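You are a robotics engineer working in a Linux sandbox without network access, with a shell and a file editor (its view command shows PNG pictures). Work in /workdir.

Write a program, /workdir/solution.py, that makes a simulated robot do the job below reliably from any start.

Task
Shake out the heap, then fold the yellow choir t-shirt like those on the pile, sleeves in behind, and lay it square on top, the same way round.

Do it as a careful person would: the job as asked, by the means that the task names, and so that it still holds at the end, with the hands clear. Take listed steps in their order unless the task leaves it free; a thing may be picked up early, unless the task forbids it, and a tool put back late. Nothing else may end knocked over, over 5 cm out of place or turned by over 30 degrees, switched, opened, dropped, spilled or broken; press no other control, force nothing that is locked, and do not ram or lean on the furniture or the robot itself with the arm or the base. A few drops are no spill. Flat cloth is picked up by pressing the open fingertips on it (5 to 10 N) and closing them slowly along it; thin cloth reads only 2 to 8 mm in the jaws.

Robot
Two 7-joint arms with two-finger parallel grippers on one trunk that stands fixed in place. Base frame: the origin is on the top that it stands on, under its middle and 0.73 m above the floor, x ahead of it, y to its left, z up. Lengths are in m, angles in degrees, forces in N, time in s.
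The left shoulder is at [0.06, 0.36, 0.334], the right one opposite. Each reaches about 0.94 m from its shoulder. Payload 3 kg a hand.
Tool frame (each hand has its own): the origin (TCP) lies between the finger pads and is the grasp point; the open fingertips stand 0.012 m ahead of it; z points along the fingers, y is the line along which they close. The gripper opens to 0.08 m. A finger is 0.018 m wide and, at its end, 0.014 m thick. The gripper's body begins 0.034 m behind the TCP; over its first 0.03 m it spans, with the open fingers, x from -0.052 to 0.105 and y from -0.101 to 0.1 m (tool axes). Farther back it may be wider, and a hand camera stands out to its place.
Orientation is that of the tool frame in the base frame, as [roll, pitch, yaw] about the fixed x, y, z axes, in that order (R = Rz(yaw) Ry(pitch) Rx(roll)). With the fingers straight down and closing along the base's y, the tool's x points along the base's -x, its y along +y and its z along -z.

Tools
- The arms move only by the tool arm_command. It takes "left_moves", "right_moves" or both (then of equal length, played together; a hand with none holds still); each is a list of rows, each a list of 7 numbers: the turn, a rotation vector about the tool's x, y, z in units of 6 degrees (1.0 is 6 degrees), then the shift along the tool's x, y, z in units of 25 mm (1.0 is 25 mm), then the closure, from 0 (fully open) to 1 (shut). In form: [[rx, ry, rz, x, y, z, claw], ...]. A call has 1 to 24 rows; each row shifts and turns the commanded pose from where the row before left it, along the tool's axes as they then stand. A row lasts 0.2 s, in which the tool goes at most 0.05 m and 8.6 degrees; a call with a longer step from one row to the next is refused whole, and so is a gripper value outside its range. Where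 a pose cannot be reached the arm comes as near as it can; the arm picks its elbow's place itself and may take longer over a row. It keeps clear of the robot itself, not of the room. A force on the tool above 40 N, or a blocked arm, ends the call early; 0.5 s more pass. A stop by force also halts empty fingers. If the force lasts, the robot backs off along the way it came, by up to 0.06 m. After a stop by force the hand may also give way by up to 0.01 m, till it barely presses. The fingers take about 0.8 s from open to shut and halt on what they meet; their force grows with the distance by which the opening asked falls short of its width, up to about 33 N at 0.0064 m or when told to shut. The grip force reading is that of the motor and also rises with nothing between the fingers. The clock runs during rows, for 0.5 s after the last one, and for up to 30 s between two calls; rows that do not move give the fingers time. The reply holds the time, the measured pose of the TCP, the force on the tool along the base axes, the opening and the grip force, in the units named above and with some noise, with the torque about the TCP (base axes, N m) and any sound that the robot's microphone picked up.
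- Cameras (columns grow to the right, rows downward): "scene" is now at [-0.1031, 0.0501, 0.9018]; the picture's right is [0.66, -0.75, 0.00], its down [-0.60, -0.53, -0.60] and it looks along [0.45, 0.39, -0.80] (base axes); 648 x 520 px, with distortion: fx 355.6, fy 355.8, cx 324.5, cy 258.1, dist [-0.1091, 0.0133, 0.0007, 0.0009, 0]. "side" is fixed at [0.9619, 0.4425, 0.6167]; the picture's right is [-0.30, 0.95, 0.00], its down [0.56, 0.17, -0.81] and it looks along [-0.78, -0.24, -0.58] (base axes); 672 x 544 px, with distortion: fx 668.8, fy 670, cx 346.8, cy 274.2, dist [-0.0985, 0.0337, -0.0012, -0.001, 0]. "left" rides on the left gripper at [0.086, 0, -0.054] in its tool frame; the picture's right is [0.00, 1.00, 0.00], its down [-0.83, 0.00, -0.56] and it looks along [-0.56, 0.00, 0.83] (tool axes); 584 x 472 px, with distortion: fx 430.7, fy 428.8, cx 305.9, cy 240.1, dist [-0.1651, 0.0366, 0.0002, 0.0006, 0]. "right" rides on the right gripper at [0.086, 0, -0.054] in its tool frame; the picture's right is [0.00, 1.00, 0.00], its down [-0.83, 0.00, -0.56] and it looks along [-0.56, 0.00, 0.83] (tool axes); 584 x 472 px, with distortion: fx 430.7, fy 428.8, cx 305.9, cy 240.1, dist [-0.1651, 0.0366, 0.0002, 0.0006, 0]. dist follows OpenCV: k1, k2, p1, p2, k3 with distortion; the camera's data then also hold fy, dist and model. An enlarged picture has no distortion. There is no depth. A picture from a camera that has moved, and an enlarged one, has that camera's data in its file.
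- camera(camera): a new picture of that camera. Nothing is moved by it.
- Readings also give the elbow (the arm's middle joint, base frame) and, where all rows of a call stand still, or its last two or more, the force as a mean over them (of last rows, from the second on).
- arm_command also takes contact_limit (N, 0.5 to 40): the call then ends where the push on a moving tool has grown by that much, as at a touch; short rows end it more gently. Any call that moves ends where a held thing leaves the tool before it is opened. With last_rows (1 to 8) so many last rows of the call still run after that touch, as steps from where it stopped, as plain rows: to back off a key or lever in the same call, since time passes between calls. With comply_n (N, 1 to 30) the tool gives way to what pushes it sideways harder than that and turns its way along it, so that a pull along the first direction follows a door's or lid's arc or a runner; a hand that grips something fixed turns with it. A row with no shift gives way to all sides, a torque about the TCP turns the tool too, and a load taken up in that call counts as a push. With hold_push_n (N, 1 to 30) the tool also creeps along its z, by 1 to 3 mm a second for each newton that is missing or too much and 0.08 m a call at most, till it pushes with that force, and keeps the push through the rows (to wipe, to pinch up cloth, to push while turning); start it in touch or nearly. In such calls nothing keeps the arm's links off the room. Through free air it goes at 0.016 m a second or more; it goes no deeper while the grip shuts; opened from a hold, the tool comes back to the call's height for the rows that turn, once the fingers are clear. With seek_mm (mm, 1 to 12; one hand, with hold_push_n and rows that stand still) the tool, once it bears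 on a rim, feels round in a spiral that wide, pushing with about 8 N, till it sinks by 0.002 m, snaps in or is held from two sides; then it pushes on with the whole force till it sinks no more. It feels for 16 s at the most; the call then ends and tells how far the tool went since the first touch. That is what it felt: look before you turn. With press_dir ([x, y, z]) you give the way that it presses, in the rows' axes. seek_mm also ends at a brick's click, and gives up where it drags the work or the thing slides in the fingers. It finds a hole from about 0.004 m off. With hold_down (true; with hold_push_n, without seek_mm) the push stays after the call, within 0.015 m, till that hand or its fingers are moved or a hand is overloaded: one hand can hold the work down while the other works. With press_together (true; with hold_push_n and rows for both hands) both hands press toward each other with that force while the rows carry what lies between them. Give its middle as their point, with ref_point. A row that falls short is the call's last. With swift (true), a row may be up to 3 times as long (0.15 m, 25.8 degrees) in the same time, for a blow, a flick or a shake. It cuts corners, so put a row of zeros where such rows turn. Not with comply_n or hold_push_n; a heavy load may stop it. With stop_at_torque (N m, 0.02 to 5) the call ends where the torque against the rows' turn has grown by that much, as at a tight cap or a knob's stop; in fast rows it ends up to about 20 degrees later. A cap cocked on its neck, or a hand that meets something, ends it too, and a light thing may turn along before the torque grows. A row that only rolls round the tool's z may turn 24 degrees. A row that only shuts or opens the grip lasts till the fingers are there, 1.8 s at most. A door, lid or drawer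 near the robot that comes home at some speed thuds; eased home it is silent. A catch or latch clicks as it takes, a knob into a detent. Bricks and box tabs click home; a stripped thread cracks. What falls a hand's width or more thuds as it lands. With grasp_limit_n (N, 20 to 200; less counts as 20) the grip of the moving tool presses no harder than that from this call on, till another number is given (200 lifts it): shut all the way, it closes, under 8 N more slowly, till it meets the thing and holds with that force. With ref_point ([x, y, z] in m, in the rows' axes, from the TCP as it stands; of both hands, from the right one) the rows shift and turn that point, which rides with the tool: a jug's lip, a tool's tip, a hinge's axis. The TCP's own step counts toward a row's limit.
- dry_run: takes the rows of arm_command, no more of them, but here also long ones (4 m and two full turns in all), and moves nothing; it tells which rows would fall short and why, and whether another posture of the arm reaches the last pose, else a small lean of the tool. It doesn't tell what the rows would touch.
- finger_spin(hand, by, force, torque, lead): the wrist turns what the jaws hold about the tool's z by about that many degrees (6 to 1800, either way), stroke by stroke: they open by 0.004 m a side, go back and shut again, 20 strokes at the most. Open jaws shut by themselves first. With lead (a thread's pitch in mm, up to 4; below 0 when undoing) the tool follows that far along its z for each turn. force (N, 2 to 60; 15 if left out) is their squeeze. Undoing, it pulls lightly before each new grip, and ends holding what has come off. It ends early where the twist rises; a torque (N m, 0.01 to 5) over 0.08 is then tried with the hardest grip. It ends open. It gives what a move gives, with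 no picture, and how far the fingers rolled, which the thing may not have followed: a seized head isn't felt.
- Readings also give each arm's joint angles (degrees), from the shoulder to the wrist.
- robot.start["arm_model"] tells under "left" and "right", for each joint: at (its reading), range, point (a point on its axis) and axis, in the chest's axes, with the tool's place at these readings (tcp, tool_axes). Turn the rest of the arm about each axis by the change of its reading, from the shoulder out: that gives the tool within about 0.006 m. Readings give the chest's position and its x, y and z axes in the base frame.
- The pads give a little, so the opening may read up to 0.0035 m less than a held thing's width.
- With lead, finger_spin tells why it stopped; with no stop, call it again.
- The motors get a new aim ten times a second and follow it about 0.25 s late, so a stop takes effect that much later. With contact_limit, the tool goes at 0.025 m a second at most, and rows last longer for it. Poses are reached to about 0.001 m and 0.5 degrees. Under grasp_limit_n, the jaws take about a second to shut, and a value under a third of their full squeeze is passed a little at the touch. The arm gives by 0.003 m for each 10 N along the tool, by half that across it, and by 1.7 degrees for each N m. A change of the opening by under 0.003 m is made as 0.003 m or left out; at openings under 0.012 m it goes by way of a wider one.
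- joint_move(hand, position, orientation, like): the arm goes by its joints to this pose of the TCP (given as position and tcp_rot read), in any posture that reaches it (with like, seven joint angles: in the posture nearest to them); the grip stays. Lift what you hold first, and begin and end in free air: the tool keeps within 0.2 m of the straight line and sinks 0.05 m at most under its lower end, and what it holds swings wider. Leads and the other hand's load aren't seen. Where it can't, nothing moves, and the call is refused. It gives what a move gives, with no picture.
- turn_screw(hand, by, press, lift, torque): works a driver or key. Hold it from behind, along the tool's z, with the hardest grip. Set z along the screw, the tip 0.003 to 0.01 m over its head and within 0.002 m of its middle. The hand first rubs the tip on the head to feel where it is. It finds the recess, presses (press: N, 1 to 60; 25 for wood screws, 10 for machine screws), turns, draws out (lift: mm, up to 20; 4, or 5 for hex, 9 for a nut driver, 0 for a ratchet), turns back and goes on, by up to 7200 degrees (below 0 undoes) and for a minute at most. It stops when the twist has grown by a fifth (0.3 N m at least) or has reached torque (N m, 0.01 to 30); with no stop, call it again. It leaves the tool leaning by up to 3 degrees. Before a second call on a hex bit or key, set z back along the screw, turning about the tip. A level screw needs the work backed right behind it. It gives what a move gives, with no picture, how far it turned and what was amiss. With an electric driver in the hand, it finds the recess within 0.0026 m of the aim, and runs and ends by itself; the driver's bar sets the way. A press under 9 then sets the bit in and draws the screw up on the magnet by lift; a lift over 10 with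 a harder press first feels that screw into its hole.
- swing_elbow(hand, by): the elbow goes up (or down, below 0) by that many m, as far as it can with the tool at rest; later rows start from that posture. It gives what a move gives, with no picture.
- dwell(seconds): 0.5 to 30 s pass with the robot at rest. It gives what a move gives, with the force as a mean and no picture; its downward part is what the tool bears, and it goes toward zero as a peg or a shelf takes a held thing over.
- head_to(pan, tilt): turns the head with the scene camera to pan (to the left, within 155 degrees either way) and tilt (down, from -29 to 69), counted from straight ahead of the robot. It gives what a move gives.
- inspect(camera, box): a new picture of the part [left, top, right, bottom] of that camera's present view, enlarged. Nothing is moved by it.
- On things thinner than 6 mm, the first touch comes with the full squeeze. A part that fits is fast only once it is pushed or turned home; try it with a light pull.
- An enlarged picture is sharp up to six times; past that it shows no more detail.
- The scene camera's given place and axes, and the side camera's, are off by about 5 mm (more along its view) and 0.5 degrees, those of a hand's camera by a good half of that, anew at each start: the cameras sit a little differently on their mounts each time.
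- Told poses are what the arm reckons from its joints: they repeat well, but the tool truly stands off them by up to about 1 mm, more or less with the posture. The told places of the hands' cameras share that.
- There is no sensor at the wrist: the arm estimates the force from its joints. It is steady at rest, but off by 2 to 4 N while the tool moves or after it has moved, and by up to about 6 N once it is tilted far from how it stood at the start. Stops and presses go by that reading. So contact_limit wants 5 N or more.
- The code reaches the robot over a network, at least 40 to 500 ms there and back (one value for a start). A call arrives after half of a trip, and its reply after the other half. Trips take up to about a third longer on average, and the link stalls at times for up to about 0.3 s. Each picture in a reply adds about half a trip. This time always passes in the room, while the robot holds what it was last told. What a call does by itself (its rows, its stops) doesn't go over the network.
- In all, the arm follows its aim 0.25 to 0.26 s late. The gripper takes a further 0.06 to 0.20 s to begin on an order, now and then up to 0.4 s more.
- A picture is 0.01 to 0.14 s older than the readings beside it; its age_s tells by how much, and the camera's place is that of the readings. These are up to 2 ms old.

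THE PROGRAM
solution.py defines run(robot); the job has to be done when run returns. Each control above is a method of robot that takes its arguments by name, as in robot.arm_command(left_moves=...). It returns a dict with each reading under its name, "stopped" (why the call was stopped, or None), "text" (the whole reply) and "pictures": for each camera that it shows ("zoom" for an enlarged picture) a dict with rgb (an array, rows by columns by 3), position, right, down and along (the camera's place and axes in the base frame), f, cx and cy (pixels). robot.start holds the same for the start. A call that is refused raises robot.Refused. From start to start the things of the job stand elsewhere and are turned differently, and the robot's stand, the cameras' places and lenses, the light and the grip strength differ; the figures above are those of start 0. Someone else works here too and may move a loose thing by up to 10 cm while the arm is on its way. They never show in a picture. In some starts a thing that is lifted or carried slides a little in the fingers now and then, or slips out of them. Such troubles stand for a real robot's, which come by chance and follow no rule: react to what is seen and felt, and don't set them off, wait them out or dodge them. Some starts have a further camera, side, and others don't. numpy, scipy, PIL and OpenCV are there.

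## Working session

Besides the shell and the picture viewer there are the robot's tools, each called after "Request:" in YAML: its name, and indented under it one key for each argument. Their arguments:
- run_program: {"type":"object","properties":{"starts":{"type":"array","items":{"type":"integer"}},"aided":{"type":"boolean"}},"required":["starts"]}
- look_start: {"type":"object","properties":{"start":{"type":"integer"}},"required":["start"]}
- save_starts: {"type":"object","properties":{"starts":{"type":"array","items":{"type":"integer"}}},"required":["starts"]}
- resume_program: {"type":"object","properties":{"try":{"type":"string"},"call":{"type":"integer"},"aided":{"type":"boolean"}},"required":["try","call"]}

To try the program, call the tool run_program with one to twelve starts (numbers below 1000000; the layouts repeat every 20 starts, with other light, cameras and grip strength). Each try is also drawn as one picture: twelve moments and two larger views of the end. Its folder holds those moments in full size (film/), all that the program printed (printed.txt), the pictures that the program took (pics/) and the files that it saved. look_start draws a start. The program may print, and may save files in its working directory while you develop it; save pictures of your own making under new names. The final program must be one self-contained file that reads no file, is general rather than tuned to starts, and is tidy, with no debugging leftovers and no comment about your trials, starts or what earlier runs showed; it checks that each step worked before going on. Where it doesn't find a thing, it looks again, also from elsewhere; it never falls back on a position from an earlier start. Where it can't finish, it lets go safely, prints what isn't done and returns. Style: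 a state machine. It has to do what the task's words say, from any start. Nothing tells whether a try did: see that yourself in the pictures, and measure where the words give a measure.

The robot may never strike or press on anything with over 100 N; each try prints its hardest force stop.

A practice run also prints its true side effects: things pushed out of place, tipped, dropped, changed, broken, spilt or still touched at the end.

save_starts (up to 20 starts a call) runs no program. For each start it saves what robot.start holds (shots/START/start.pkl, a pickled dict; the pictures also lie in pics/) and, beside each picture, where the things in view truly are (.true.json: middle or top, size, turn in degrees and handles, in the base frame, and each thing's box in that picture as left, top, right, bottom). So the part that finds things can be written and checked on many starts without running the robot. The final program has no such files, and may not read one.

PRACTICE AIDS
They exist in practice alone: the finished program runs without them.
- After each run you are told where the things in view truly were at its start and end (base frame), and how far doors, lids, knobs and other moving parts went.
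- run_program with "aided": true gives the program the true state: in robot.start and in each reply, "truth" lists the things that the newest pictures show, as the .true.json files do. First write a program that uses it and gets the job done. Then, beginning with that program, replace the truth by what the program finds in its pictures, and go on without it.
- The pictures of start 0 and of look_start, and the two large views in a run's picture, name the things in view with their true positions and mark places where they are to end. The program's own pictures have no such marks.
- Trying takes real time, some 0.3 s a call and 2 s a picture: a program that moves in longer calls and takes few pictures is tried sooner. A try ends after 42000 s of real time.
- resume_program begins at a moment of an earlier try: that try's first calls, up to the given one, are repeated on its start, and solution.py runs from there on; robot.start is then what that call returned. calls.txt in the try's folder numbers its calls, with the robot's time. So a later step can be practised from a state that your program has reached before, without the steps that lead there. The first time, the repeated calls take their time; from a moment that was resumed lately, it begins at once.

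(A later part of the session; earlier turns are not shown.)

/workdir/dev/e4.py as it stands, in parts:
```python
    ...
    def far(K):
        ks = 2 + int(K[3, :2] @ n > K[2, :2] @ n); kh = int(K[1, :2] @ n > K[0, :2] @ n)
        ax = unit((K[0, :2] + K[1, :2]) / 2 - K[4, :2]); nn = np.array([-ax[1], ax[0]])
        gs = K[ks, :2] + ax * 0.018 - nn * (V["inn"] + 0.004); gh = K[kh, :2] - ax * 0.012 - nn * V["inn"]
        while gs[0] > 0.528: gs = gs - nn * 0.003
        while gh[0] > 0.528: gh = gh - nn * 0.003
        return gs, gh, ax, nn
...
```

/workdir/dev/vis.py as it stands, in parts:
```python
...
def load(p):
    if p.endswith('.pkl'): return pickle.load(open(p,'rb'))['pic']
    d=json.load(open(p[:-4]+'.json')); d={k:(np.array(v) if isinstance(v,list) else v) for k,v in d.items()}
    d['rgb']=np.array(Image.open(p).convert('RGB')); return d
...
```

```bash
cd /workdir; cat dev/lib1.py dev/e4.py
```

```text
def project(pic, P):
    P = np.asarray(P, float) - pic["position"]
    z = P @ pic["along"]; x = P @ pic["right"] / z; y = P @ pic["down"] / z
    if pic.get("dist") is not None:
        k1, k2, p1, p2, k3 = pic["dist"]; r2 = x * x + y * y; s = 1 + k1 * r2 + k2 * r2 * r2 + k3 * r2 ** 3
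        x, y = x * s + 2 * p1 * x * y + p2 * (r2 + 2 * x * x), y * s + p1 * (r2 + 2 * y * y) + 2 * p2 * x * y
    return np.stack([pic["f"] * x + pic["cx"], pic.get("fy", pic["f"]) * y + pic["cy"]], -1)

def yellow(rgb):
    f = cv2.GaussianBlur(rgb.astype(np.float32), (0, 0), 0.8)
    r, g, b = f[..., 0], f[..., 1], f[..., 2]
    return ((g - b) / (r + g + b + 2) > 0.21) & (r > 0.95 * g) & (g > 0.66 * r) & (r > 20)

def plane_mask(pic, P):
    uv = project(pic, P).astype(np.float32)
    return cv2.remap(yellow(pic["rgb"]).astype(np.uint8), uv[..., 0], uv[..., 1], cv2.INTER_NEAREST)

def biggest(m):
    n, lab, st, _ = cv2.connectedComponentsWithStats(cv2.morphologyEx(m, cv2.MORPH_OPEN, np.ones((2, 2), np.uint8)))
    return lab == 1 + np.argmax(st[1:, 4]) if n > 1 else lab > 0

def things(rep):
    t = rep.get("truth") or []
    return t if isinstance(t, list) else t["things"]

def look(b, tag, box=None):
    rep = b.r.inspect(camera="scene", box=box) if box else b.r.camera(camera="scene")
    pic = rep["pictures"]["zoom" if box else "scene"]
    tr = [t for t in things(rep) if t["name"].startswith("yellow")]
    pickle.dump({"pic": pic, "truth": rep.get("truth"), "read": {k: v for k, v in b.last.items() if k != "pictures"}}, open(f"{tag}.pkl", "wb"))
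    b.truth = tr[0] if tr else None
    if tr: log(tag, "own", tr[0]["own_corners"], "neck", tr[0]["neck"], "open", tr[0]["lies_open"])
    return pic

LOG = []
def log(*a):
    LOG.append(" ".join(str(np.round(v, 3).tolist()) if isinstance(v, (np.ndarray, np.floating, float)) else str(v) for v in a))
    open("log.txt", "w").write("\n".join(LOG) + "\n")

def st(b, tag):
    L = b.last
    log(f"[{tag}] t={L['time_s']:.1f} real={time.time()-b.t0:.0f} stop={L.get('stopped')}", *[
        f"| {h[0]} p={L[h+'_position']} F={L[h+'_contact_force']} gap={L[h+'_finger_gap']} ex={L[h+'_elbow'][0]}" for h in HANDS])

def outward(h, p, tilt, yaw=0.0):
    """fingers down with the given yaw, then leaned away from the shoulder"""
    d = np.array([p[0] - 0.06, p[1] - (0.36 if h == "left" else -0.36), 0]); d /= np.linalg.norm(d)
    return Rot.from_rotvec(np.cross(d, [0, 0, 1]) * np.radians(tilt)) * down(yaw)

Z = np.array([0, 0, 1.0])
def v3(p, z): return np.array([p[0], p[1], z], float)
def unit(v): return np.asarray(v, float) / np.linalg.norm(v)
def lean(d, ang): return Rot.from_rotvec(np.cross(Z, unit(v3(d, 0))) * np.radians(ang))
def deg(d): return np.degrees(np.arctan2(d[1], d[0]))
def jaw(h, d):
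    """yaw that closes along d"""
    c = -90 if h == "left" else 75
    return (deg(d) - 90 - c + 90) % 180 - 90 + c
SH = {"left": np.array([0.06, 0.36]), "right": np.array([0.06, -0.36])}
def reach(h, p, yaw):
    d = np.asarray(p[:2]) - SH[h]; r = np.linalg.norm(d)
    ang = np.interp(r, [0.19, 0.30, 0.72, 0.90], [25, 0, 0, -35]) - np.interp(np.hypot(r, max(p[2] - 0.12, 0) * 1.0), [0.66, 0.9], [0, 35]) * (p[2] > 0.3)
    return lean(d, max(ang, -50)) * down(yaw)
def W(h, p, yaw, c=None): return (np.array(p, float), reach(h, p, yaw), c)

def pinch(b, T, V, push=False, op=None, lift=0.05, tag="p"):
    """T: hand -> (xy, closing direction pointing out of the cloth)"""
    op = op or V["open"]; c0 = 1 - op / 0.08
    yaw = {h: jaw(h, d) for h, (p, d) in T.items()}
    pin = V["pin"] and not push
    P = {h: np.array(p[:2]) + (unit(d[:2]) * op / 2 * 0 if pin else 0) for h, (p, d) in T.items()}
    zt = 0.02 if push else V["z"]
    way = {h: [W(h, v3(P[h], max(0.09, min(b.pos(h)[2], 0.14))), yaw[h], c0), W(h, v3(P[h], 0.035), yaw[h], c0), W(h, v3(P[h], zt + 0.005), yaw[h], c0), W(h, v3(P[h], zt), yaw[h], c0)] for h in T}
    b.go(step=0.1, turn=20, kw=dict(swift=True), **{h: w[:1] for h, w in way.items()})
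    b.go(**{h: w[1:] for h, w in way.items()}); st(b, tag + " touch")
    n = V["n"]
    paths = {}
    for h, (p, d) in T.items():
        d = unit(v3(d, 0))
        q = b.pos(h).copy()
        if not push: q[2] += np.clip((b.force(h)[2] - 7) / 3300, -0.002, 0.008)
        paths[h] = [(q + (-d * op / 2 * (i + 1) / n if pin else np.cross(d, Z) * 0.0004 * (i + 1)), b.rot(h), c0 + (1 - c0) * (i + 1) / n) for i in range(n)]
        if push: paths[h] = [(q, b.rot(h), c0)] * 3 + paths[h]
        paths[h] += [(paths[h][-1][0] + np.cross(d, Z) * 0.0004 * i, b.rot(h), 1.0) for i in (1, 2)]
    b.play(paths, **(dict(hold_push_n=7) if push else {})); st(b, tag + " shut")
    for h in T: b.cam(h, tag)
    if lift:
        b.go(**{h: (b.pos(h) + Z * lift, None) for h in T}); st(b, tag + " up")
    return all(b.gap(h) > 0.0006 for h in T)

def shake(b, hs, amp=0.1, n=2):
    b.play({h: [(b.pos(h) + [0, 0, dz], b.rot(h), 1.0) for dz in [-amp, -amp, 0, 0] * n] for h in hs}, swift=True)

BOX = [240, 200, 540, 440]
def own(b, tag, box=BOX):
    pic = look(b, tag, box)
    if b.truth is None: pic = look(b, tag + "w")
    return np.array(b.truth["own_corners"] + [b.truth["neck"]]), pic

def cloth_pts(pic, ymax):
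    X, Y = np.meshgrid(np.arange(0.05, 0.62, 0.002), np.arange(-0.55, ymax, 0.002), indexing="ij")
    m = biggest(plane_mask(pic, np.stack([X, Y, np.full_like(X, 0.004)], -1)))
    return np.stack([X[m], Y[m]], -1)

def inward(P, p):
    return unit(P[np.linalg.norm(P - p[:2], axis=1) < 0.06].mean(0) - p[:2])

def run(robot):
    b = Bot(robot)
    x0 = round(robot.start["left_position"][0], 3)
    V = {0.331: dict(open=0.03, z=0.013, n=4, pin=False, inn=0.008), 0.449: dict(open=0.045, z=0.013, n=5, pin=False, inn=0.008),
         0.364: dict(open=0.03, z=0.013, n=4, pin=True, inn=0.004), 0.372: dict(open=0.045, z=0.013, n=5, pin=True, inn=0.004),
         0.414: dict(open=0.025, z=0.013, n=3, pin=False, inn=0.016), 0.398: dict(open=0.04, z=0.013, n=2, pin=False, inn=0.016)}[x0]
    log(V)
    T = things(robot.start)
    heap = [t for t in T if t["name"].startswith("yellow")][0]
    pile = [t for t in T if t["name"].startswith("folded")][0]
    ymax = pile["centre"][1] - 0.095 - 0.115 * abs(np.cos(np.radians(pile["yaw"]))) - 0.012
    b.head(0, 56)
    S = np.array(heap["own_corners"][2][:2]); d = unit(S - heap["centre"][:2])
    b.go(left=(v3(S, 0.2), down(jaw("left", [d[1], -d[0]])), 0.3), right=([0.47, -0.42, 0.25], down(45), 0.3))
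    if not pinch(b, {"left": (S - d * 0.008, np.array([d[1], -d[0]]))}, V, push=True, op=0.05, lift=0, tag="g1"): return
    b.go(left=[W("left", v3(S, 0.45), -90), W("left", [0.40, -0.2, 0.66], -90)], step=0.09, turn=15, kw=dict(swift=True))
    shake(b, ["left"]); st(b, "shaken")
    K, _ = own(b, "h0", None)
    ln = 0.66 - K[:, 2].min(); low = int(np.argmin(K[:4, 2])); log("hang", ln, low)
    b.go(left=[W("left", [0.40, -0.27, ln], -90), W("left", [0.40, -0.27 + 0.72 * ln, 0.45 * ln], -90)]); st(b, "laid")
    K, pic = own(b, "l0")
    d = inward(cloth_pts(pic, ymax), K[low])
    if not pinch(b, {"right": (K[low, :2] + d * V["inn"], -d)}, V, tag="g2"): return
    def two(way, **kw):
        b.go(left=[W("left", [x, yc + half, z], -90) for x, yc, z, half in way], right=[W("right", [x, yc - half, z], 90) for x, yc, z, half in way], **kw)
    half = (ln - 0.035) / 2
    two([(0.5, -0.17, 0.42, half - 0.02), (0.6, -0.17, 0.42, half)]); st(b, "diag")
    shake(b, HANDS, n=1)
    own(b, "d0", None)
    two([(0.62, -0.17, 0.13, half), (0.45, -0.17, 0.09, half)])
    b.go(left=[W("left", [0.22, -0.17 + half - 0.07, 0.06], -90), (None, None, 0.4), W("left", [0.3, 0.12, 0.2], -90)],
         right=[W("right", [0.36, -0.17 - half - 0.04, 0.07], 90)]); st(b, "dragged")
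    K, pic = own(b, "d1")
    k = 3 if low == 0 else 2
    log("sleeve", k)
    P = cloth_pts(pic, ymax); d = inward(P, K[k]); g = K[k, :2] + d * V["inn"]
    while g[0] > 0.525: g = g + d * 0.003 + [-0.001, 0]
    if not pinch(b, {"left": (g, -d)}, V, tag="g3"): return
    a = np.array([0.259, -0.966]); n = np.array([0.966, 0.259])
    yO = min(0.02, ymax - 0.03); O = np.array([(0.305 - 0.259 * yO) / 0.966, yO])
    def at(u, v, z): return v3(O + n * u + a * v, z)
    def side(way, **kw):
        b.go(left=[W("left", w[0], -75, w[2] if len(w) > 2 else None) for w in way], right=[W("right", w[1], 105, w[2] if len(w) > 2 else None) for w in way], **kw)
    def lay(tag):
        side([(at(0.12, 0.13, 0.46), at(0.12, 0.40, 0.40)), (at(0.24, 0.125, 0.48), at(0.24, 0.40, 0.40))]); st(b, tag + " up")
        shake(b, HANDS, n=1)
        own(b, tag + "h", None)
        side([(at(0.26, 0.125, 0.2), at(0.26, 0.40, 0.12)), (at(0.1, 0.12, 0.10), at(0.16, 0.40, 0.07)), (at(-0.185, 0.12, 0.075), at(-0.12, 0.40, 0.04))]); st(b, tag + " dragged")
    def away():
        b.go(left=[(None, None, 0.45), (b.pos("left") + Z * 0.07, None), W("left", [0.40, 0.22, 0.25], -75)], right=[(None, None, 0.45), (b.pos("right") + Z * 0.07, None), W("right", [0.42, -0.58, 0.2], 105)])
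    def far(K):
        ks = 2 + int(K[3, :2] @ n > K[2, :2] @ n); kh = int(K[1, :2] @ n > K[0, :2] @ n)
        ax = unit((K[0, :2] + K[1, :2]) / 2 - K[4, :2]); nn = np.array([-ax[1], ax[0]])
        gs = K[ks, :2] + ax * 0.018 - nn * (V["inn"] + 0.004); gh = K[kh, :2] - ax * 0.012 - nn * V["inn"]
        while gs[0] > 0.528: gs = gs - nn * 0.003
        while gh[0] > 0.528: gh = gh - nn * 0.003
        return gs, gh, ax, nn
    lay("a"); away(); st(b, "flat1")
    K, pic = own(b, "f1"); own(b, "f1z", [280, 240, 500, 416])
    gs, gh, ax, nn = far(K)
    if not pinch(b, {"left": (gs, nn), "right": (gh, nn)}, V, tag="g4"): return
    lay("b"); own(b, "f2")
    def arc(u, v, th, sgn, w=0.092):
        rho = abs(u) - w
        return at(sgn * (w + rho * np.cos(np.radians(th))), v, 0.022 + rho * np.sin(np.radians(th)) * 0.9)
    side([(arc(0.215, 0.12, th, -1), arc(0.135, 0.40, th, -1)) for th in (70, 100, 130, 160, 180)], step=0.03); st(b, "fold1")
    own(b, "f3"); away()
    K, pic = own(b, "f4"); own(b, "f4z", [280, 240, 500, 416])
    gs, gh, ax, nn = far(K)
    if not pinch(b, {"left": (gs, nn), "right": (gh, nn)}, V, lift=0, tag="g5"): return
    O, a, n = K[4, :2], ax, nn
    us, vs, uh, vh = (gs - O) @ n, (gs - O) @ a, (gh - O) @ n, (gh - O) @ a
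    log("far", us, vs, uh, vh)
    side([(arc(us, vs, th, 1), arc(uh, vh, th, 1)) for th in (30, 60, 90, 120, 150, 180)], step=0.03); st(b, "fold2")
    own(b, "f5"); away()
    own(b, "f6"); own(b, "f6z", [280, 240, 500, 416]); st(b, "end")
```

```bash
cd /workdir; cat dev/free.py; cat /tmp/m/f3.py; cat dev/mock.py
```

```text
import sys,time,os; os.environ['OPENBLAS_NUM_THREADS']='1'; sys.path.insert(0,'/workdir/dev')
from mock import *
from vis import *
from multiprocessing import Pool
Z=np.array([0,0,1.]); HS=('left','right')
def v3(p,z): return np.array([p[0],p[1],z],float)
def unit(v): return np.asarray(v,float)/np.linalg.norm(v)
def dn(d):
    y=unit(v3(d,0)); return np.stack([np.cross(y,-Z),y,-Z],1)
class Free(Mock):
    def __init__(s,n=0,wide=False,**k):
        super().__init__(n,ik=False,**k); s.ims=[]; s.labs=[]
        for h,y in zip(HS,(0.5,-0.7)): s.cmd[h]=[np.array([0.4,y,0.4]),dn([1,0])]; s.pose[h]=list(s.cmd[h])
        if wide: s.OB=s.OB[:2]+[box([0,0,-0.05],[2,2,0.05],rad=0.012,mu=s.OB[-1][0,3])]; f=s.support; s.support=lambda p:max(f(p),0)
    def go(s,speed=0.2,T=None,**G):
        G={h:(g if isinstance(g,list) else [g]) for h,g in G.items()}; sm={h:list(v) for h,v in s.cmd.items()}
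        def follow():
            for h in sm: sm[h]=[sm[h][0]+(s.cmd[h][0]-sm[h][0])*0.22,sm[h][1]@Rot.from_rotvec(Rot.from_matrix(sm[h][1].T@s.cmd[h][1]).as_rotvec()*0.22).as_matrix()]
            s.tick(sm)
        for k in range(max(map(len,G.values()))):
            a={h:list(s.cmd[h]) for h in G}; b={}
            for h,g in G.items():
                w=g[min(k,len(g)-1)]; b[h]=(np.array(w[0],float),w[1]) if isinstance(w,tuple) else (np.array(w,float),a[h][1])
            rv={h:Rot.from_matrix(a[h][1].T@b[h][1]).as_rotvec() for h in G}
            n=max(2,int((T or max(max(np.linalg.norm(b[h][0]-a[h][0])/speed,np.linalg.norm(rv[h])/0.7) for h in G))/0.02))
            for j in range(1,n+1):
                for h in G: s.cmd[h]=[a[h][0]+(b[h][0]-a[h][0])*j/n,a[h][1]@Rot.from_rotvec(rv[h]*j/n).as_matrix()]
                follow()
        for _ in range(20): follow()
    def pinch(s,op=0.03,**G):
        for h,(p,d) in G.items():
            s.cmd[h]=[v3(p,s.support(p)+0.013),dn(d) if np.ndim(d)==1 else d]; s.pose[h]=list(s.cmd[h]); s.gap[h]=s.want[h]=op
        s.idle(0.04)
        for k in range(1,11):
            for h in G: s.want[h]=op*(1-k/10)
            s.idle(0.06)
        s.idle(0.1); return all(s.gap[h]>0.001 for h in G)
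    def drop(s,*hs):
        hs=hs or HS
        for h in hs: s.want[h]=0.035
        s.idle(0.5)
        for h in hs: s.cmd[h]=[np.array([0.4,0.9 if h=='left' else -0.9,0.6]),s.cmd[h][1]]; s.pose[h]=list(s.cmd[h])
        s.idle(0.4)
    def mat(s,u,v):
        c=s.c; d=np.linalg.norm(c.UV-[u,v],axis=1); k=np.argsort(d)[:8]; w=1/(d[k]+0.004)
        A=np.c_[c.UV[k]-[u,v],np.ones(8)]*w[:,None]; return np.linalg.lstsq(A,c.X[k,:3]*w[:,None],rcond=None)[0][2]
    def snap(s,lab='',side=None,at=None,f=850):
        X=s.c.X[:,:3]; at=(X.max(0)+X.min(0))/2 if at is None else np.array(at)
        s.ims.append(s.view(at+(np.array([0,0,1.5]) if side is None else unit(side)*1.5),at,f=f,w=300,h=300)); s.labs.append(lab)
    def score(s):
        l=(s.c.X[:,:2]-s.pc)@s.pR[:2,:2]; lo,hi=l.min(0),l.max(0); col=(s.mat(0,0.02)[:2]-s.pc)@s.pR[:2,:2]
        return 'L%d W%d e%d,%d,%d,%d c%d h%d'%tuple(np.round(1000*np.r_[hi-lo,lo+[0.1145,0.0945],hi-[0.1145,0.0945],col[1],s.c.X[:,2].max()-0.048]))
def runall(fn,args,out='/workdir/dev/v.png'):
    t=time.time()
    with Pool(2) as p: R=p.starmap(fn,[(a,) for a in args],1)
    n=max(len(r[0]) for r in R); ims=[];labs=[]
    for i,l in R: ims+=i+[i[0]*0]*(n-len(i)); labs+=l+['']*(n-len(i))
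    save(tile(ims,n,labs),out); print('took',round(time.time()-t))
import sys; sys.path.insert(0,'/workdir/dev')
from free import *
O=np.array([0.30,-0.05]); at=lambda u,v,z=0:np.array([O[0]+u,O[1]-v,z])
def ninja(s,V):
    w=V.get('w',0.09); vs=(0.036,0.406)
    s.pinch(0.04,**{h:(at(w,v),[1,0]) for h,v in zip(HS,vs)})
    both=lambda W,**k:s.go(**k,**{h:[at(u,v,z) for u,z in W] for h,v in zip(HS,vs)})
    both([(w,0.2),(0.08,0.42)]); s.idle(0.6); s.snap('hang',side=[0.6,-1,0.3])
    both(V['path'][0],speed=0.12); s.snap('mid',side=[0.1,-1,0.2])
    both(V['path'][1],speed=0.12); s.drop(); s.snap('strip',at=at(0,0.2))
def cross(s,V):
    P=lambda a,u,z:v3(s.pc+s.pR[:2,:2]@[a,u],z)
    X=s.c.X; top=X[:,1].max(); vf=O[1]-top+V.get('vf',0.235); k=abs(O[1]-X[:,1]-vf)<0.02; lo,hi=X[k,0].min()-O[0],X[k,0].max()-O[0]
    U=[hi-0.012,lo+0.012]; hw=(hi-lo)/2-0.012
    s.pinch(0.04,**{h:(at(u,vf),[0,1]) for h,u in zip(HS,U)})
    s.go(**{h:[at(u,vf,0.32)] for h,u in zip(HS,U)}); s.snap('hang w%.3f'%(hi-lo),side=[0.6,-1,0.3])
    s.go(**{h:[(P(-0.125,u,0.32),dn(-s.pR[:2,0])),P(-0.125,u,0.28),P(-0.05,u,0.255),P(0.02,u,0.21),P(0.075,u,0.14),P(0.10,u,0.08)] for h,u in zip(HS,(hw,-hw))})
    s.drop(); s.snap(s.score(),f=1400,at=v3(s.pc,0.05))
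def trial(V):
    s=Free(0,heap=False,wide=True,layers='all',**V.get('k',{})); s.c.flat(O,-90,up=True); s.idle(0.3)
    ninja(s,V); cross(s,V)
    return s.ims,s.labs
p1=[[(0.08,0.345),(-0.03,0.27),(-0.12,0.2)],[(-0.05,0.185),(0.03,0.13),(0.085,0.03)]]
p2=[[(0.08,0.345),(-0.05,0.26),(-0.14,0.17)],[(-0.05,0.17),(0.03,0.12),(0.085,0.03)]]
if __name__=='__main__': runall(trial,[dict(path=p,k=dict(bend=b)) for p in(p1,p2) for b in(0.012,0.015,0.019)])
import sys; sys.path.insert(0,'/workdir/dev')
import pickle, json, numpy as np, os
from kin import *
from render import *
import collide
class Refused(Exception): pass
def rz(a): return Rot.from_euler('z',a,degrees=True).as_matrix()
TABLE=box([0.1475,0.16,-0.05],[0.3975,0.72,0.05],rad=0.012,mu=0.7)
class Mock:
    Refused=Refused
    def __init__(s,n,seed=0,layers='auto',heap=True,ik=True,slip=0.0,tmu=0.6,film=None,**kw):
        s.rng=np.random.default_rng(seed*100+n); s.layers=layers; s.useik=ik; s.slip=slip; s.film=film; s.frames=[]
        s.S=S=pickle.load(open(f'/workdir/shots/{n%20}/start.pkl','rb'))
        s.T=json.load(open(f'/workdir/shots/{n%20}/pics/000_scene.true.json'))['things']
        s.pile=[t for t in s.T if t['name'].startswith('folded')][0]; s.pc=np.array(s.pile['centre'][:2]); s.pR=rz(s.pile['yaw']-90)
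        s.arm={h:Arm(h,S) for h in ('left','right')}; s.t=0; s.c=Cloth(**kw); s.tex=texture(s.rng)
        s.cmd={h:list(a.fk(a.q)[:2]) for h,a in s.arm.items()}; s.pose={h:list(v) for h,v in s.cmd.items()}
        s.gap={h:0.08 for h in s.arm}; s.want=dict(s.gap); s.held={h:None for h in s.arm}; s.F={h:0 for h in s.arm}; s.headpos=list(S['head pan, tilt']); s.quiet=0
        tb=TABLE.copy(); tb[0,3]=tmu
        s.OB=[box([*s.pc,0.0],[0.108,0.09,0.048],s.pR,rad=0.014,mu=0.6),box([*s.pc,-0.014],[0.135,0.11,0.02],s.pR,rad=0.005,mu=0.5),
              box([0.045,0.36,0.1],[0.085,0.075,0.2],rad=0.06),box([0.045,-0.36,0.1],[0.085,0.075,0.2],rad=0.06),tb]
        s.err=(s.rng.normal(size=3)*0.003,Rot.from_rotvec(s.rng.normal(size=3)*np.radians(0.3)).as_matrix()); s.gain=s.rng.uniform(0.75,1.1)
        s.warn=[]
        if heap: s.makeheap(n,seed)
        else: s.c.flat([0.33,0.0],-90)
        s.start=None
    def begin(s):
        s.t=0; s.start=s.rep(); s.start['arm_model']=s.S['arm_model']; s.start['pictures']={k:s.pic(k) for k in ('scene','left','right')}; return s
    def makeheap(s,n,seed):
        c=s.c; k=(n+7*seed)%24; f=f'/workdir/dev/heaps/{k}_{c.n}.npy'
        if not os.path.exists(f):
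            r=np.random.default_rng(k); c.flat([0,0.2],-90,up=k%2); big=[box([0,0,-0.05],[2,2,0.05],rad=0.012,mu=0.8)]
            g=np.linalg.norm(c.UV-c.UV[r.integers(c.n)],axis=1)<0.025; c.W[g]=0
            for v,T in (([0,0,0.4],1.2),([0,0,0],1.2),([0,0,-0.3],1.4)): c.D[g,:3]=v; c.run(int(T*250),big)
            c.W[:]=1; c.run(250,big); os.makedirs(os.path.dirname(f),exist_ok=True); np.save(f,c.X)
        X=np.load(f); X[:,:2]-=(X[:,:2].max(0)+X[:,:2].min(0))/2; X[:,:3]=X[:,:3]@rz(s.rng.uniform(0,360)).T
        X[:,:2]+=[min(0.425,0.54-X[:,0].max()),max(0.47,s.pc[1]+0.12-X[:,1].min())]; c.X[:]=X; c.V[:]=0; c.mem[:]=0; c.run(100,s.OB)
    def support(s,p):
        l=(np.array(p[:2])-s.pc)@s.pR[:2,:2]
        return 0.048 if abs(l[0])<0.115 and abs(l[1])<0.097 else 0.006 if abs(l[0])<0.14 and abs(l[1])<0.115 else 0.0 if p[0]<0.552 else -1
    def topmap(s,res=0.002):
        X=s.c.X; return rast(np.stack([X[:,0]/res,(X[:,1]+0.7)/res],1),X[:,2]+1,s.c.T,400,800)
    def grab(s,h):
        c=s.c; p,R=s.pose[h]; g=s.gap[h]; l=(c.X[:,:3]-p)@R
        pressed=s.F[h]>0.5; zmax=0.03 if pressed else 0.013
        k=(abs(l[:,0])<0.0145)&(abs(l[:,1])<g/2+0.005)&(l[:,2]<zmax)&(l[:,2]>-0.035)&(c.W>0.5)
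        Z,ID,_=s.topmap(); at=lambda P:Z[((P[...,1]+0.7)/0.002+0.5).astype(int).clip(0,799),(P[...,0]/0.002+0.5).astype(int).clip(0,399)]
        on=[at(p+R@[0,sg*(g/2+0.005),0.012])>0 for sg in(1,-1)]
        if pressed and not any(on) and not at(p+R@[0,0,0.012])>0: k[:]=False
        if pressed and k.any() and (s.layers=='top' or s.layers=='auto' and all(on)):
            vis=at(c.X)-1<c.X[:,2]+0.0012
            if (k&vis).any(): k&=vis
        k=np.flatnonzero(k)
        if len(k):
            uv=c.UV[k]; groups=len({(c.side[j]==0,)+tuple(np.round(c.UV[j]-uv[0],1)) for j in k})
            s.held[h]=dict(k=k,l=l[k],g=g,pressed=pressed,thick=0.0019*min(4,max(1,round(len(k)/3.5))),f=0,tent=min(g/2,0.02))
        else: s.held[h]=dict(k=k,thick=0.0)
    def tick(s,poses,n8=5):
        c=s.c; dt=n8*8*c.dt; s.t+=dt; active=False; OB=[]
        for h in s.arm:
            p,R=poses[h]; p=p.copy(); zs=s.support(p)+0.003+max((R@[x,y,0.012])[2]*-1 for x in(-0.009,0.009) for y in(-s.gap[h]/2-0.007,s.gap[h]/2+0.007))
            s.F[h]=max(0,(zs+0.0003-p[2])*3300); p[2]=max(p[2],zs); vel=(p-s.pose[h][0])/dt; s.pose[h]=[p,R]
            H=s.held[h]
            if s.want[h]<s.gap[h]-0.0015 and H is None and s.gap[h]>0.008: s.grab(h); H=s.held[h]
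            lo=H['thick'] if H else 0; g0=s.gap[h]; s.gap[h]=max(lo,g0+np.clip(s.want[h]-g0,-0.1*dt,0.1*dt))
            if H and (s.gap[h]>g0+1e-5 and s.gap[h]>0.006 or len(H['k'])==0 and s.gap[h]>0.001 and abs(s.want[h]-s.gap[h])<1e-4 or len(H['k']) and s.gap[h]>0.012 and np.linalg.norm(vel)>0.05):
                c.W[H['k']]=1; s.held[h]=H=None; active=True
            if H and len(H['k']) and s.slip and np.linalg.norm(vel)>0.1 and p[2]>0.1 and s.rng.random()<s.slip*dt:
                c.W[H['k']]=1; H.update(k=H['k'][:0],thick=0.0); s.say('slip',h)
            if H and len(H['k']):
                H['f']=f=max(H['f'],1-(s.gap[h]-lo)/max(H['g']-lo,1e-4)); l=H['l'].copy(); y=l[:,1].copy(); q=1-0.85*f
                l[:,1]=np.clip(y,-H['g']/2,H['g']/2)*q+(y-np.clip(y,-H['g']/2,H['g']/2))
                if H['pressed']: l[:,2]-=np.maximum(H['tent']-abs(y)*H['tent']/(H['g']/2),0)*np.sqrt(1-q*q)*0.9
                c.W[H['k']]=0; c.D[H['k'],:3]=(p+l@R.T-c.X[H['k'],:3])/dt; active|=abs(c.D[H['k']]).max()>0.002
                e=np.isin(c.E,H['k']).sum(1)==1; st=np.linalg.norm(c.X[c.E[e,0]]-c.X[c.E[e,1]],axis=1)/c.EL[e]
                if f>0.95 and len(st) and np.sort(st)[-2:].mean()>1.5:
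                    s.say('overstretch',h,round(st.max(),2)); c.W[H['k']]=1; H.update(k=H['k'][:0],thick=0.0)
            cen=p+R@[0.0265,0,-0.064]
            if np.abs(c.X[:,:3]-cen).max(1).min()<0.11: OB.append(box(cen,[0.06,0.085,0.03],R,rad=0.025,mu=0.2,vel=vel)); active|=np.linalg.norm(vel)>0.002
            low=min((p+R@[x,y,-0.034])[2]-s.support(p+R@[x,y,-0.034]) for x in(-0.052,0.105) for y in(-0.1,0.1))
            if low<0: s.say('body hits',h,round(low,3))
        s.quiet=0 if active or np.percentile(abs(c.V),99)>0.012 else s.quiet+dt
        if s.quiet<0.3: c.run(n8,OB+s.OB)
        if s.film and s.t>=len(s.frames)*s.film: s.frames.append((s.t,c.X.copy(),{h:(v[0].copy(),v[1].copy(),s.gap[h]) for h,v in s.pose.items()}))
    def say(s,*a):
        if not s.warn or s.warn[-1][1][:2]!=a[:2] or s.t-s.warn[-1][0]>2: print('   !! t=%.1f'%s.t,*a); s.warn.append((s.t,a))
    def idle(s,T):
        for _ in range(int(round(T/0.02))): s.tick(s.cmd)
    def truth(s):
        X=s.c.X[:,:3]; K=X[s.c.keys].round(3).tolist(); Z,_,_=s.topmap()
        return [dict(name='yellow choir t-shirt',centre=X.mean(0).round(3).tolist(),top_z=float(X[:,2].max()),own_corners=K[:4],neck=K[4],lies_open=round(float((Z>0).sum()*4e-6/0.1485),2))]+[t for t in s.T if not t['name'].startswith('yellow')]
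    def rep(s,stopped=None,text=''):
        r={'stopped':stopped,'time_s':round(s.t,1),'text':text,'pictures':{},'truth':s.truth(),'head pan, tilt':s.headpos}
        for h,a in s.arm.items():
            p,M=s.pose[h]
            r.update({h+'_position':p.round(4).tolist(),h+'_tcp_rot':Rot.from_matrix(M).as_euler('xyz',degrees=True).round(1).tolist(),h+'_finger_gap':round(float(s.gap[h]),4),h+'_contact_force':[0,0,round(float(s.F[h]),1)],h+'_elbow':a.fk(a.q)[2][3].round(3).tolist(),h+'_joint angles':np.degrees(a.q).round(1).tolist()})
        return r
    def arm_command(s,left_moves=None,right_moves=None,swift=False,contact_limit=None,hold_push_n=None,**kw):
        k=3 if swift else 1; M={h:r for h,r in (('left',left_moves),('right',right_moves)) if r}; n=len(next(iter(M.values()))); text=''
        assert all(len(r)==n for r in M.values()) and 1<=n<=24
        for rows in M.values():
            for r in rows: assert (np.linalg.norm(r[:3])*6<=8.6*k+1e-6 or np.linalg.norm(r[:2])<1e-6 and abs(r[2])<=4) and np.linalg.norm(r[3:6])*0.025<=0.05*k+1e-6 and 0<=r[6]<=1,r
        s.idle(0.1); sm={h:list(v) for h,v in s.cmd.items()}
        def follow(goal):
            for h in sm:
                sm[h]=[sm[h][0]+(goal[h][0]-sm[h][0])*0.22,sm[h][1]@Rot.from_rotvec(Rot.from_matrix(sm[h][1].T@goal[h][1]).as_rotvec()*0.22).as_matrix()]
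            s.tick(sm)
        for j in range(n):
            old={h:list(v) for h,v in s.cmd.items()}; q0={h:a.q.copy() for h,a in s.arm.items()}
            for h,rows in M.items():
                r=np.array(rows[j]); p,R=s.cmd[h]; s.cmd[h]=[p+R@r[3:6]*0.025,R@Rot.from_rotvec(np.radians(r[:3]*6)).as_matrix()]; s.want[h]=0.08*(1-r[6])
                if hold_push_n: s.cmd[h][0][2]=s.support(p)+0.013
                if s.useik:
                    a=s.arm[h]; a.q,e,er,P=a.ik(*s.cmd[h])
                    if e>0.004 or er>2: s.say('reach',h,s.cmd[h][0].round(3),round(e,3),round(er,1),np.degrees(a.q).round(0))
                    if P[3][0]<-0.14: s.say('elbow',h,P[3].round(3))
            if s.useik:
                d,which=collide.clearance(s.arm['left'],s.arm['right'])
                if d<0: s.say('arms meet','',round(d,3),which,s.cmd['left'][0].round(2),s.cmd['right'][0].round(2))
            m=int(10*max(1,max(np.degrees(abs(a.q-q0[h])).max() for h,a in s.arm.items())/(30 if swift else 14)))
            for u in range(1,m+1):
                follow({h:[old[h][0]+(s.cmd[h][0]-old[h][0])*u/m,old[h][1]@Rot.from_rotvec(Rot.from_matrix(old[h][1].T@s.cmd[h][1]).as_rotvec()*u/m).as_matrix()] for h in old})
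            if max(s.F.values())>40: s.say('force',s.F)
        for _ in range(25): follow(s.cmd)
        s.idle(0.1); return s.rep(text=text)
    def dry_run(s,**k): return s.rep()
    def dwell(s,seconds): s.idle(seconds); return s.rep()
    def head_to(s,pan,tilt): s.idle(1.7); s.headpos=[pan,tilt]; return s.rep()
    def camdata(s,name):
        d={k:v for k,v in s.S['pictures'][name].items() if k!='rgb'}
        if name=='scene':
            pan,t=s.headpos; t=np.radians(t); R=rz(pan); al=np.array([np.cos(t),0,-np.sin(t)]); dn=np.array([-np.sin(t),0,-np.cos(t)])
            d.update(position=R@(np.array([0.0632,0,-0.0014]))+[-0.15,0,0.90],right=R@[0,-1,0],down=R@dn,along=R@al)
        else:
            p,R=s.pose[name]; d.update(position=p+R@[0.086,0,-0.054],right=R[:,1].copy(),down=R@[-0.829,0,-0.559],along=R@[-0.559,0,0.829])
        return d
    def items(s,arms=True):
        c=s.c; V,T,U=clothmesh(c); it=[(V,T,U,True),(*gridmesh([-0.25,-0.56,0],[0.795,0,0],[0,1.44,0],20,36),(0.16,0.27,0.2),False)]
        it+=[(*boxmesh([*s.pc,0.003],[0.135,0.11,0.003],s.pR),(0.75,0.6,0.38),True),(*boxmesh([*s.pc+s.pR[:2,0]*0.004,0.026],[0.102,0.089,0.021],s.pR),(0.74,0.60,0.19),True)]
        V,T=gridmesh([-0.108,-0.089,0.048],[0.216,0,0],[0,0.178,0],4,4); it.append((V@s.pR.T+[*s.pc,0],T,(V[:,[1,0]]+[-TU0,0.118])/TR,True))
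        it+=[(*capsule([0.2,-0.34,-0.03],[0.2,-0.40,-0.03],0.07),(0.6,0.27,0.08),True),(*capsule([0,0,0],[-0.15,0,0.8],0.03),(0.3,0.3,0.33),False),(*boxmesh([0.05,0,0.02],[0.05,0.027,0.02]),(0.4,0.4,0.45),False)]
        for h,a in s.arm.items():
            p,R=s.pose[h]
            if s.useik and arms: it+=[(*capsule(*k),(0.8,0.8,0.78),False) for k in collide.capsules(a)[:-3]]
            it+=[(*boxmesh(p+R@[0,sg*(s.gap[h]/2+0.007),-0.012],[0.009,0.007,0.024],R),(0.1,0.1,0.1),True) for sg in(1,-1)]
            if arms: it+=[(*boxmesh(p+R@[0,0,-0.067],[0.035,0.1,0.033],R),(0.8,0.8,0.78),False),(*boxmesh(p+R@[0.07,0,-0.08],[0.03,0.022,0.016],R),(0.2,0.2,0.2),False)]
        return it
    def pic(s,name,box=None):
        d=s.camdata(name); h,w=s.S['pictures'][name]['rgb'].shape[:2]
        if box:
            k=min(w/(box[2]-box[0]),h/(box[3]-box[1])); u=cv2.undistortPoints(np.array([[[(box[0]+box[2])/2,(box[1]+box[3])/2]]],float),np.array([[d['f'],0,d['cx']],[0,d['fy'],d['cy']],[0,0,1]]),d['dist'])[0,0]
            f=d['f']*k*0.957; d.update(f=f,cx=w/2-u[0]*f,cy=h/2-u[1]*f); d.pop('dist'); d.pop('fy')
        t=dict(d); e=1 if name=='scene' else 0.5; E=s.err[1] if name=='scene' else np.eye(3)
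        t.update(position=d['position']+s.err[0]*e,**{k:E@d[k] for k in('right','down','along')})
        d['rgb']=render(t,w,h,s.items(),s.tex,s.rng,s.gain); return d
    def camera(s,camera):
        s.idle(0.1); p=s.pic(camera); s.idle(0.15); r=s.rep(); r['pictures']={camera:p}; return r
    def inspect(s,camera,box):
        s.idle(0.1); p=s.pic(camera,box); s.idle(0.15); r=s.rep(); r['pictures']={'zoom':p}; return r
    def view(s,eye=(0.33,-0.1,1.5),at=(0.33,-0.1,0),f=850,w=400,h=340,arms=False):
        al=np.subtract(at,eye); al=al/np.linalg.norm(al); r=np.array([0,-1.,0]) if al[2]<-0.99 else np.cross(al,[0,0,1]); r/=np.linalg.norm(r)
        return render(dict(position=np.array(eye),along=al,right=r,down=np.cross(al,r),f=f,cx=w/2,cy=h/2),w,h,s.items(arms),s.tex,s.rng)
```

```bash
cd /workdir; cat dev/kin.py dev/collide.py dev/vis.py; python3 -c "
import json,numpy as np
for n in range(20):
    T=json.load(open(f'shots/{n}/pics/000_scene.true.json'))['things']
    p=[t for t in T if t['name'].startswith('folded')][0]; c=np.array(p['centre'][:2]); a=np.radians(p['yaw']-90); e=np.array([np.cos(a),np.sin(a)]); f=np.array([-e[1],e[0]])
    q=c-0.105*e+0.08*f; far=c+0.105*e
    print(n,c,p['yaw'],'nearleft',q.round(3),'r=%.3f'%np.linalg.norm(q-[0.06,0.36]),'far',far.round(3))
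"; ls runs/005_start0; cat runs/005_start0/calls.txt | head -70
```

```text
import pickle, numpy as np
from scipy.spatial.transform import Rotation as Rot
S0=pickle.load(open('/workdir/shots/0/start.pkl','rb'))
def rod(a,t):
    x,y,z=a; c,s=np.cos(t),np.sin(t); C=1-c
    return np.array([[c+x*x*C,x*y*C-z*s,x*z*C+y*s],[y*x*C+z*s,c+y*y*C,y*z*C-x*s],[z*x*C-y*s,z*y*C+x*s,c+z*z*C]])
class Arm:
    def __init__(s,h,start=S0):
        m=start['arm_model'][h]; s.h=h
        s.q0=np.radians(m['at']); s.lim=np.radians(m['range'])
        s.pt=np.array(m['point'])+[0,0,0.334]; s.ax=np.array(m['axis'],float); s.ax/=np.linalg.norm(s.ax,axis=1)[:,None]
        s.tcp=np.array(m['tcp'])+[0,0,0.334]; s.R0=Rot.from_euler('xyz',start[h+'_tcp_rot'],degrees=True).as_matrix()
        s.q=s.q0.copy()
    def fk(s,q):
        R=np.eye(3); t=np.zeros(3); P=[];A=[]
        for i in range(7):
            P.append(R@s.pt[i]+t); A.append(R@s.ax[i])
            Ri=rod(s.ax[i],q[i]-s.q0[i]); t=t+R@(s.pt[i]-Ri@s.pt[i]); R=R@Ri
        return R@s.tcp+t,R@s.R0,np.array(P),np.array(A)
    def ik(s,p,R,q=None,it=30,null=0.02):
        q=(s.q if q is None else q).copy()
        for k in range(it):
            x,M,P,A=s.fk(q)
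            e=np.r_[p-x,0.3*Rot.from_matrix(R@M.T).as_rotvec()]
            J=np.vstack([np.cross(A,x-P).T,0.3*A.T])
            mid=s.lim.mean(1); half=(s.lim[:,1]-s.lim[:,0])/2
            u=(q-mid)/half
            w=np.ones(7)
            for _ in range(3):
                Jw=J*w; Ji=Jw.T@np.linalg.inv(Jw@Jw.T+2e-5*np.eye(6))
                dq=w*(Ji@e)
                if k<3:
                    g=-u**5*3; g[2]-=q[2]*1.0; g[4]-=q[4]*0.2
                    dq+=w*((np.eye(7)-Ji@Jw)@(g*null*w))
                bad=((q+dq>s.lim[:,1])|(q+dq<s.lim[:,0]))&(w>0.5)
                if not bad.any(): break
                w[bad]=0.01
            m=np.abs(dq).max()
            if m>0.2: dq*=0.2/m
            q=np.clip(q+dq,s.lim[:,0],s.lim[:,1])
            if k>=3 and np.abs(e).max()<1e-4: break
        x,M,P,A=s.fk(q)
        return q,np.linalg.norm(p-x),np.degrees(Rot.from_matrix(R@M.T).magnitude()),P
import numpy as np
def capsules(a,q=None):
    x,M,P,A=a.fk(a.q if q is None else q); sh,el,wr=P[0],P[3],P[4]; sg=-1 if a.h=='left' else 1
    fa=A[4]*np.sign(A[4]@(wr-el)); side=A[5]*sg; fl=x-M[:,2]*0.10; top=x-M[:,2]*0.235
    return [([*sh[:2],0.05],sh,0.065),(sh-A[1]*0.055,sh+A[1]*0.055,0.062),(sh,P[2],0.06),(el-A[3]*0.05,el+A[3]*0.05,0.06),(wr-fa*0.38,wr-fa*0.2,0.058),
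            (wr-fa*0.2+side*0.04,wr+side*0.07,0.045),(wr,top,0.05),(top,fl,0.045),(x-M[:,2]*0.065-M[:,1]*0.07,x-M[:,2]*0.065+M[:,1]*0.07,0.04),(x-M[:,2]*0.065,x-M[:,2]*0.065+M[:,0]*0.08,0.03),(x,x-M[:,2]*0.04,0.015)]
U=np.linspace(0,1,7)[:,None]
def balls(C): return np.array([np.array(a)*(1-U)+np.array(b)*U for a,b,r in C]),np.array([r for a,b,r in C])
def clearance(l,r,margin=0.04):
    A,ra=balls(capsules(l)); B,rb=balls(capsules(r))
    D=np.linalg.norm(A[:,None,:,None]-B[None,:,None],axis=-1).min((2,3))-ra[:,None]-rb-margin
    return D.min(),tuple(int(v) for v in np.unravel_index(D.argmin(),D.shape))
import pickle, numpy as np, cv2, json, glob
from PIL import Image
def load(p):
    if p.endswith('.pkl'): return pickle.load(open(p,'rb'))['pic']
    d=json.load(open(p[:-4]+'.json')); d={k:(np.array(v) if isinstance(v,list) else v) for k,v in d.items()}
    d['rgb']=np.array(Image.open(p).convert('RGB')); return d
def project(pic,P):
    P=np.asarray(P,float)-pic['position']
    z=P@pic['along']; x=P@pic['right']/z; y=P@pic['down']/z
    if pic.get('dist') is not None:
        k1,k2,p1,p2,k3=pic['dist']; r2=x*x+y*y; s=1+k1*r2+k2*r2*r2+k3*r2**3
        x,y=x*s+2*p1*x*y+p2*(r2+2*x*x), y*s+p1*(r2+2*y*y)+2*p2*x*y
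    return np.stack([pic['f']*x+pic['cx'],pic.get('fy',pic['f'])*y+pic['cy']],-1)
def top(pic,x0,x1,y0,y1,res=0.002,z=0.0,grid=True):
    xs=np.arange(x1,x0,-res); ys=np.arange(y1,y0,-res)
    X,Y=np.meshgrid(xs,ys,indexing='ij')
    uv=project(pic,np.stack([X,Y,np.full_like(X,z)],-1)).astype(np.float32)
    im=cv2.remap(pic['rgb'],uv[...,0],uv[...,1],cv2.INTER_CUBIC)
    if grid:
        for x in np.arange(np.ceil(x0*10)/10,x1,0.1):
            r=int(round((x1-x)/res)); im[r:r+1,::4]=255; cv2.putText(im,f'{x:.1f}',(2,r-2),0,0.35,(255,255,255))
        for y in np.arange(np.ceil(y0*10)/10,y1,0.1):
            c=int(round((y1-y)/res)); im[::4,c:c+1]=255; cv2.putText(im,f'{y:.1f}',(c+2,10),0,0.35,(255,255,255))
    return im
def tile(ims,cols,labels=None):
    h=max(i.shape[0] for i in ims); w=max(i.shape[1] for i in ims)
    rows=(len(ims)+cols-1)//cols
    W=np.zeros((h*rows,w*cols,3),np.uint8)
    for k,i in enumerate(ims):
        i=np.ascontiguousarray(i if i.ndim==3 else np.stack([i]*3,-1))
        if labels: cv2.putText(i,str(labels[k]),(4,14),0,0.5,(255,60,60),1)
        W[(k//cols)*h:(k//cols)*h+i.shape[0],(k%cols)*w:(k%cols)*w+i.shape[1]]=i
    return W
def save(im,p='/workdir/dev/v.png'): Image.fromarray(im).save(p)
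def shot(path,x0=0.06,x1=0.62,y0=-0.50,y1=0.10,res=0.001,z=0.003,grid=True):
    D=pickle.load(open(path,'rb'))
    im=top(D['pic'],x0,x1,y0,y1,res=res,z=z,grid=grid)
    for T in [t for t in (D.get('truth') or []) if t['name'].startswith('yellow')]:
        for k,p in enumerate(T['own_corners']+[T['neck']]):
            c=(int((y1-p[1])/res),int((x1-p[0])/res)); cv2.circle(im,c,3,(255,0,255),1); cv2.putText(im,'HhSsN'[k],(c[0]+5,c[1]),0,0.5,(255,0,255),1)
    return im
0 [0.306 0.203] 95.0 nearleft [0.194 0.274] r=0.160 far [0.411 0.212]
1 [0.349 0.22 ] 98.0 nearleft [0.234 0.285] r=0.190 far [0.453 0.235]
2 [0.319 0.236] 85.0 nearleft [0.221 0.325] r=0.165 far [0.424 0.227]
3 [0.376 0.177] 94.0 nearleft [0.266 0.249] r=0.233 far [0.481 0.184]
4 [0.32  0.184] 96.0 nearleft [0.207 0.253] r=0.182 far [0.424 0.195]
5 [0.333 0.164] 68.0 nearleft [0.266 0.278] r=0.222 far [0.43  0.125]
6 [0.359 0.227] 100.0 nearleft [0.242 0.288] r=0.196 far [0.462 0.245]
7 [0.328 0.175] 108.0 nearleft [0.203 0.219] r=0.201 far [0.428 0.207]
8 [0.335 0.221] 98.0 nearleft [0.22  0.286] r=0.176 far [0.439 0.236]
9 [0.344 0.186] 99.0 nearleft [0.228 0.249] r=0.201 far [0.448 0.202]
10 [0.298 0.225] 93.0 nearleft [0.189 0.299] r=0.142 far [0.403 0.23 ]
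11 [0.342 0.219] 96.0 nearleft [0.229 0.288] r=0.184 far [0.446 0.23 ]
12 [0.324 0.22 ] 75.0 nearleft [0.243 0.324] r=0.187 far [0.425 0.193]
13 [0.319 0.182] 68.0 nearleft [0.252 0.296] r=0.202 far [0.416 0.143]
14 [0.34  0.219] 80.0 nearleft [0.25  0.316] r=0.195 far [0.443 0.201]
15 [0.324 0.203] 103.0 nearleft [0.204 0.257] r=0.177 far [0.426 0.227]
16 [0.326 0.176] 78.0 nearleft [0.24  0.276] r=0.199 far [0.429 0.154]
17 [0.336 0.208] 77.0 nearleft [0.252 0.31 ] r=0.198 far [0.438 0.184]
18 [0.285 0.187] 85.0 nearleft [0.187 0.276] r=0.153 far [0.39  0.178]
19 [0.295 0.196] 80.0 nearleft [0.205 0.293] r=0.160 far [0.398 0.178]
ah.pkl
bh.pkl
calls.txt
d0.pkl
d1.pkl
f1.pkl
f1z.pkl
f2.pkl
f3.pkl
f4.pkl
f4z.pkl
f5.pkl
f6.pkl
f6z.pkl
film
film.png
g1_left.pkl
g2_right.pkl
g3_left.pkl
g4_left.pkl
g4_right.pkl
g5_left.pkl
g5_right.pkl
h0.pkl
l0.pkl
log.txt
pics
printed.txt
solution.py
1 1.7 s head_to
2 5.3 s arm_command
3 6.8 s arm_command
4 8.5 s arm_command
5 12.4 s arm_command
6 12.7 s camera
7 16.1 s arm_command
8 18.8 s arm_command
9 19.1 s camera
10 22.9 s arm_command
11 23.2 s inspect
12 24.7 s arm_command
13 26.4 s arm_command
14 33.8 s arm_command
15 34.0 s camera
16 35.8 s arm_command
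17 38.9 s arm_command
18 40.5 s arm_command
19 40.7 s camera
20 44.5 s arm_command
21 48.8 s arm_command
22 49.0 s inspect
23 51.0 s arm_command
24 52.8 s arm_command
25 55.6 s arm_command
26 55.8 s camera
27 57.2 s arm_command
28 60.6 s arm_command
29 62.2 s arm_command
30 62.5 s camera
31 67.9 s arm_command
32 72.8 s arm_command
33 73.1 s inspect
34 73.4 s inspect
35 75.4 s arm_command
36 77.2 s arm_command
37 79.8 s arm_command
38 80.1 s camera
39 80.4 s camera
40 82.5 s arm_command
41 86.0 s arm_command
42 88.3 s arm_command
43 88.5 s camera
44 93.9 s arm_command
45 94.2 s inspect
46 98.4 s arm_command
47 98.6 s inspect
48 102.9 s arm_command
49 103.1 s inspect
50 103.4 s inspect
51 106.4 s arm_command
52 108.2 s arm_command
53 110.5 s arm_command
54 110.7 s camera
55 111.1 s camera
56 113.4 s arm_command
57 113.7 s inspect
58 119.5 s arm_command
59 119.7 s inspect
60 120.0 s inspect
```

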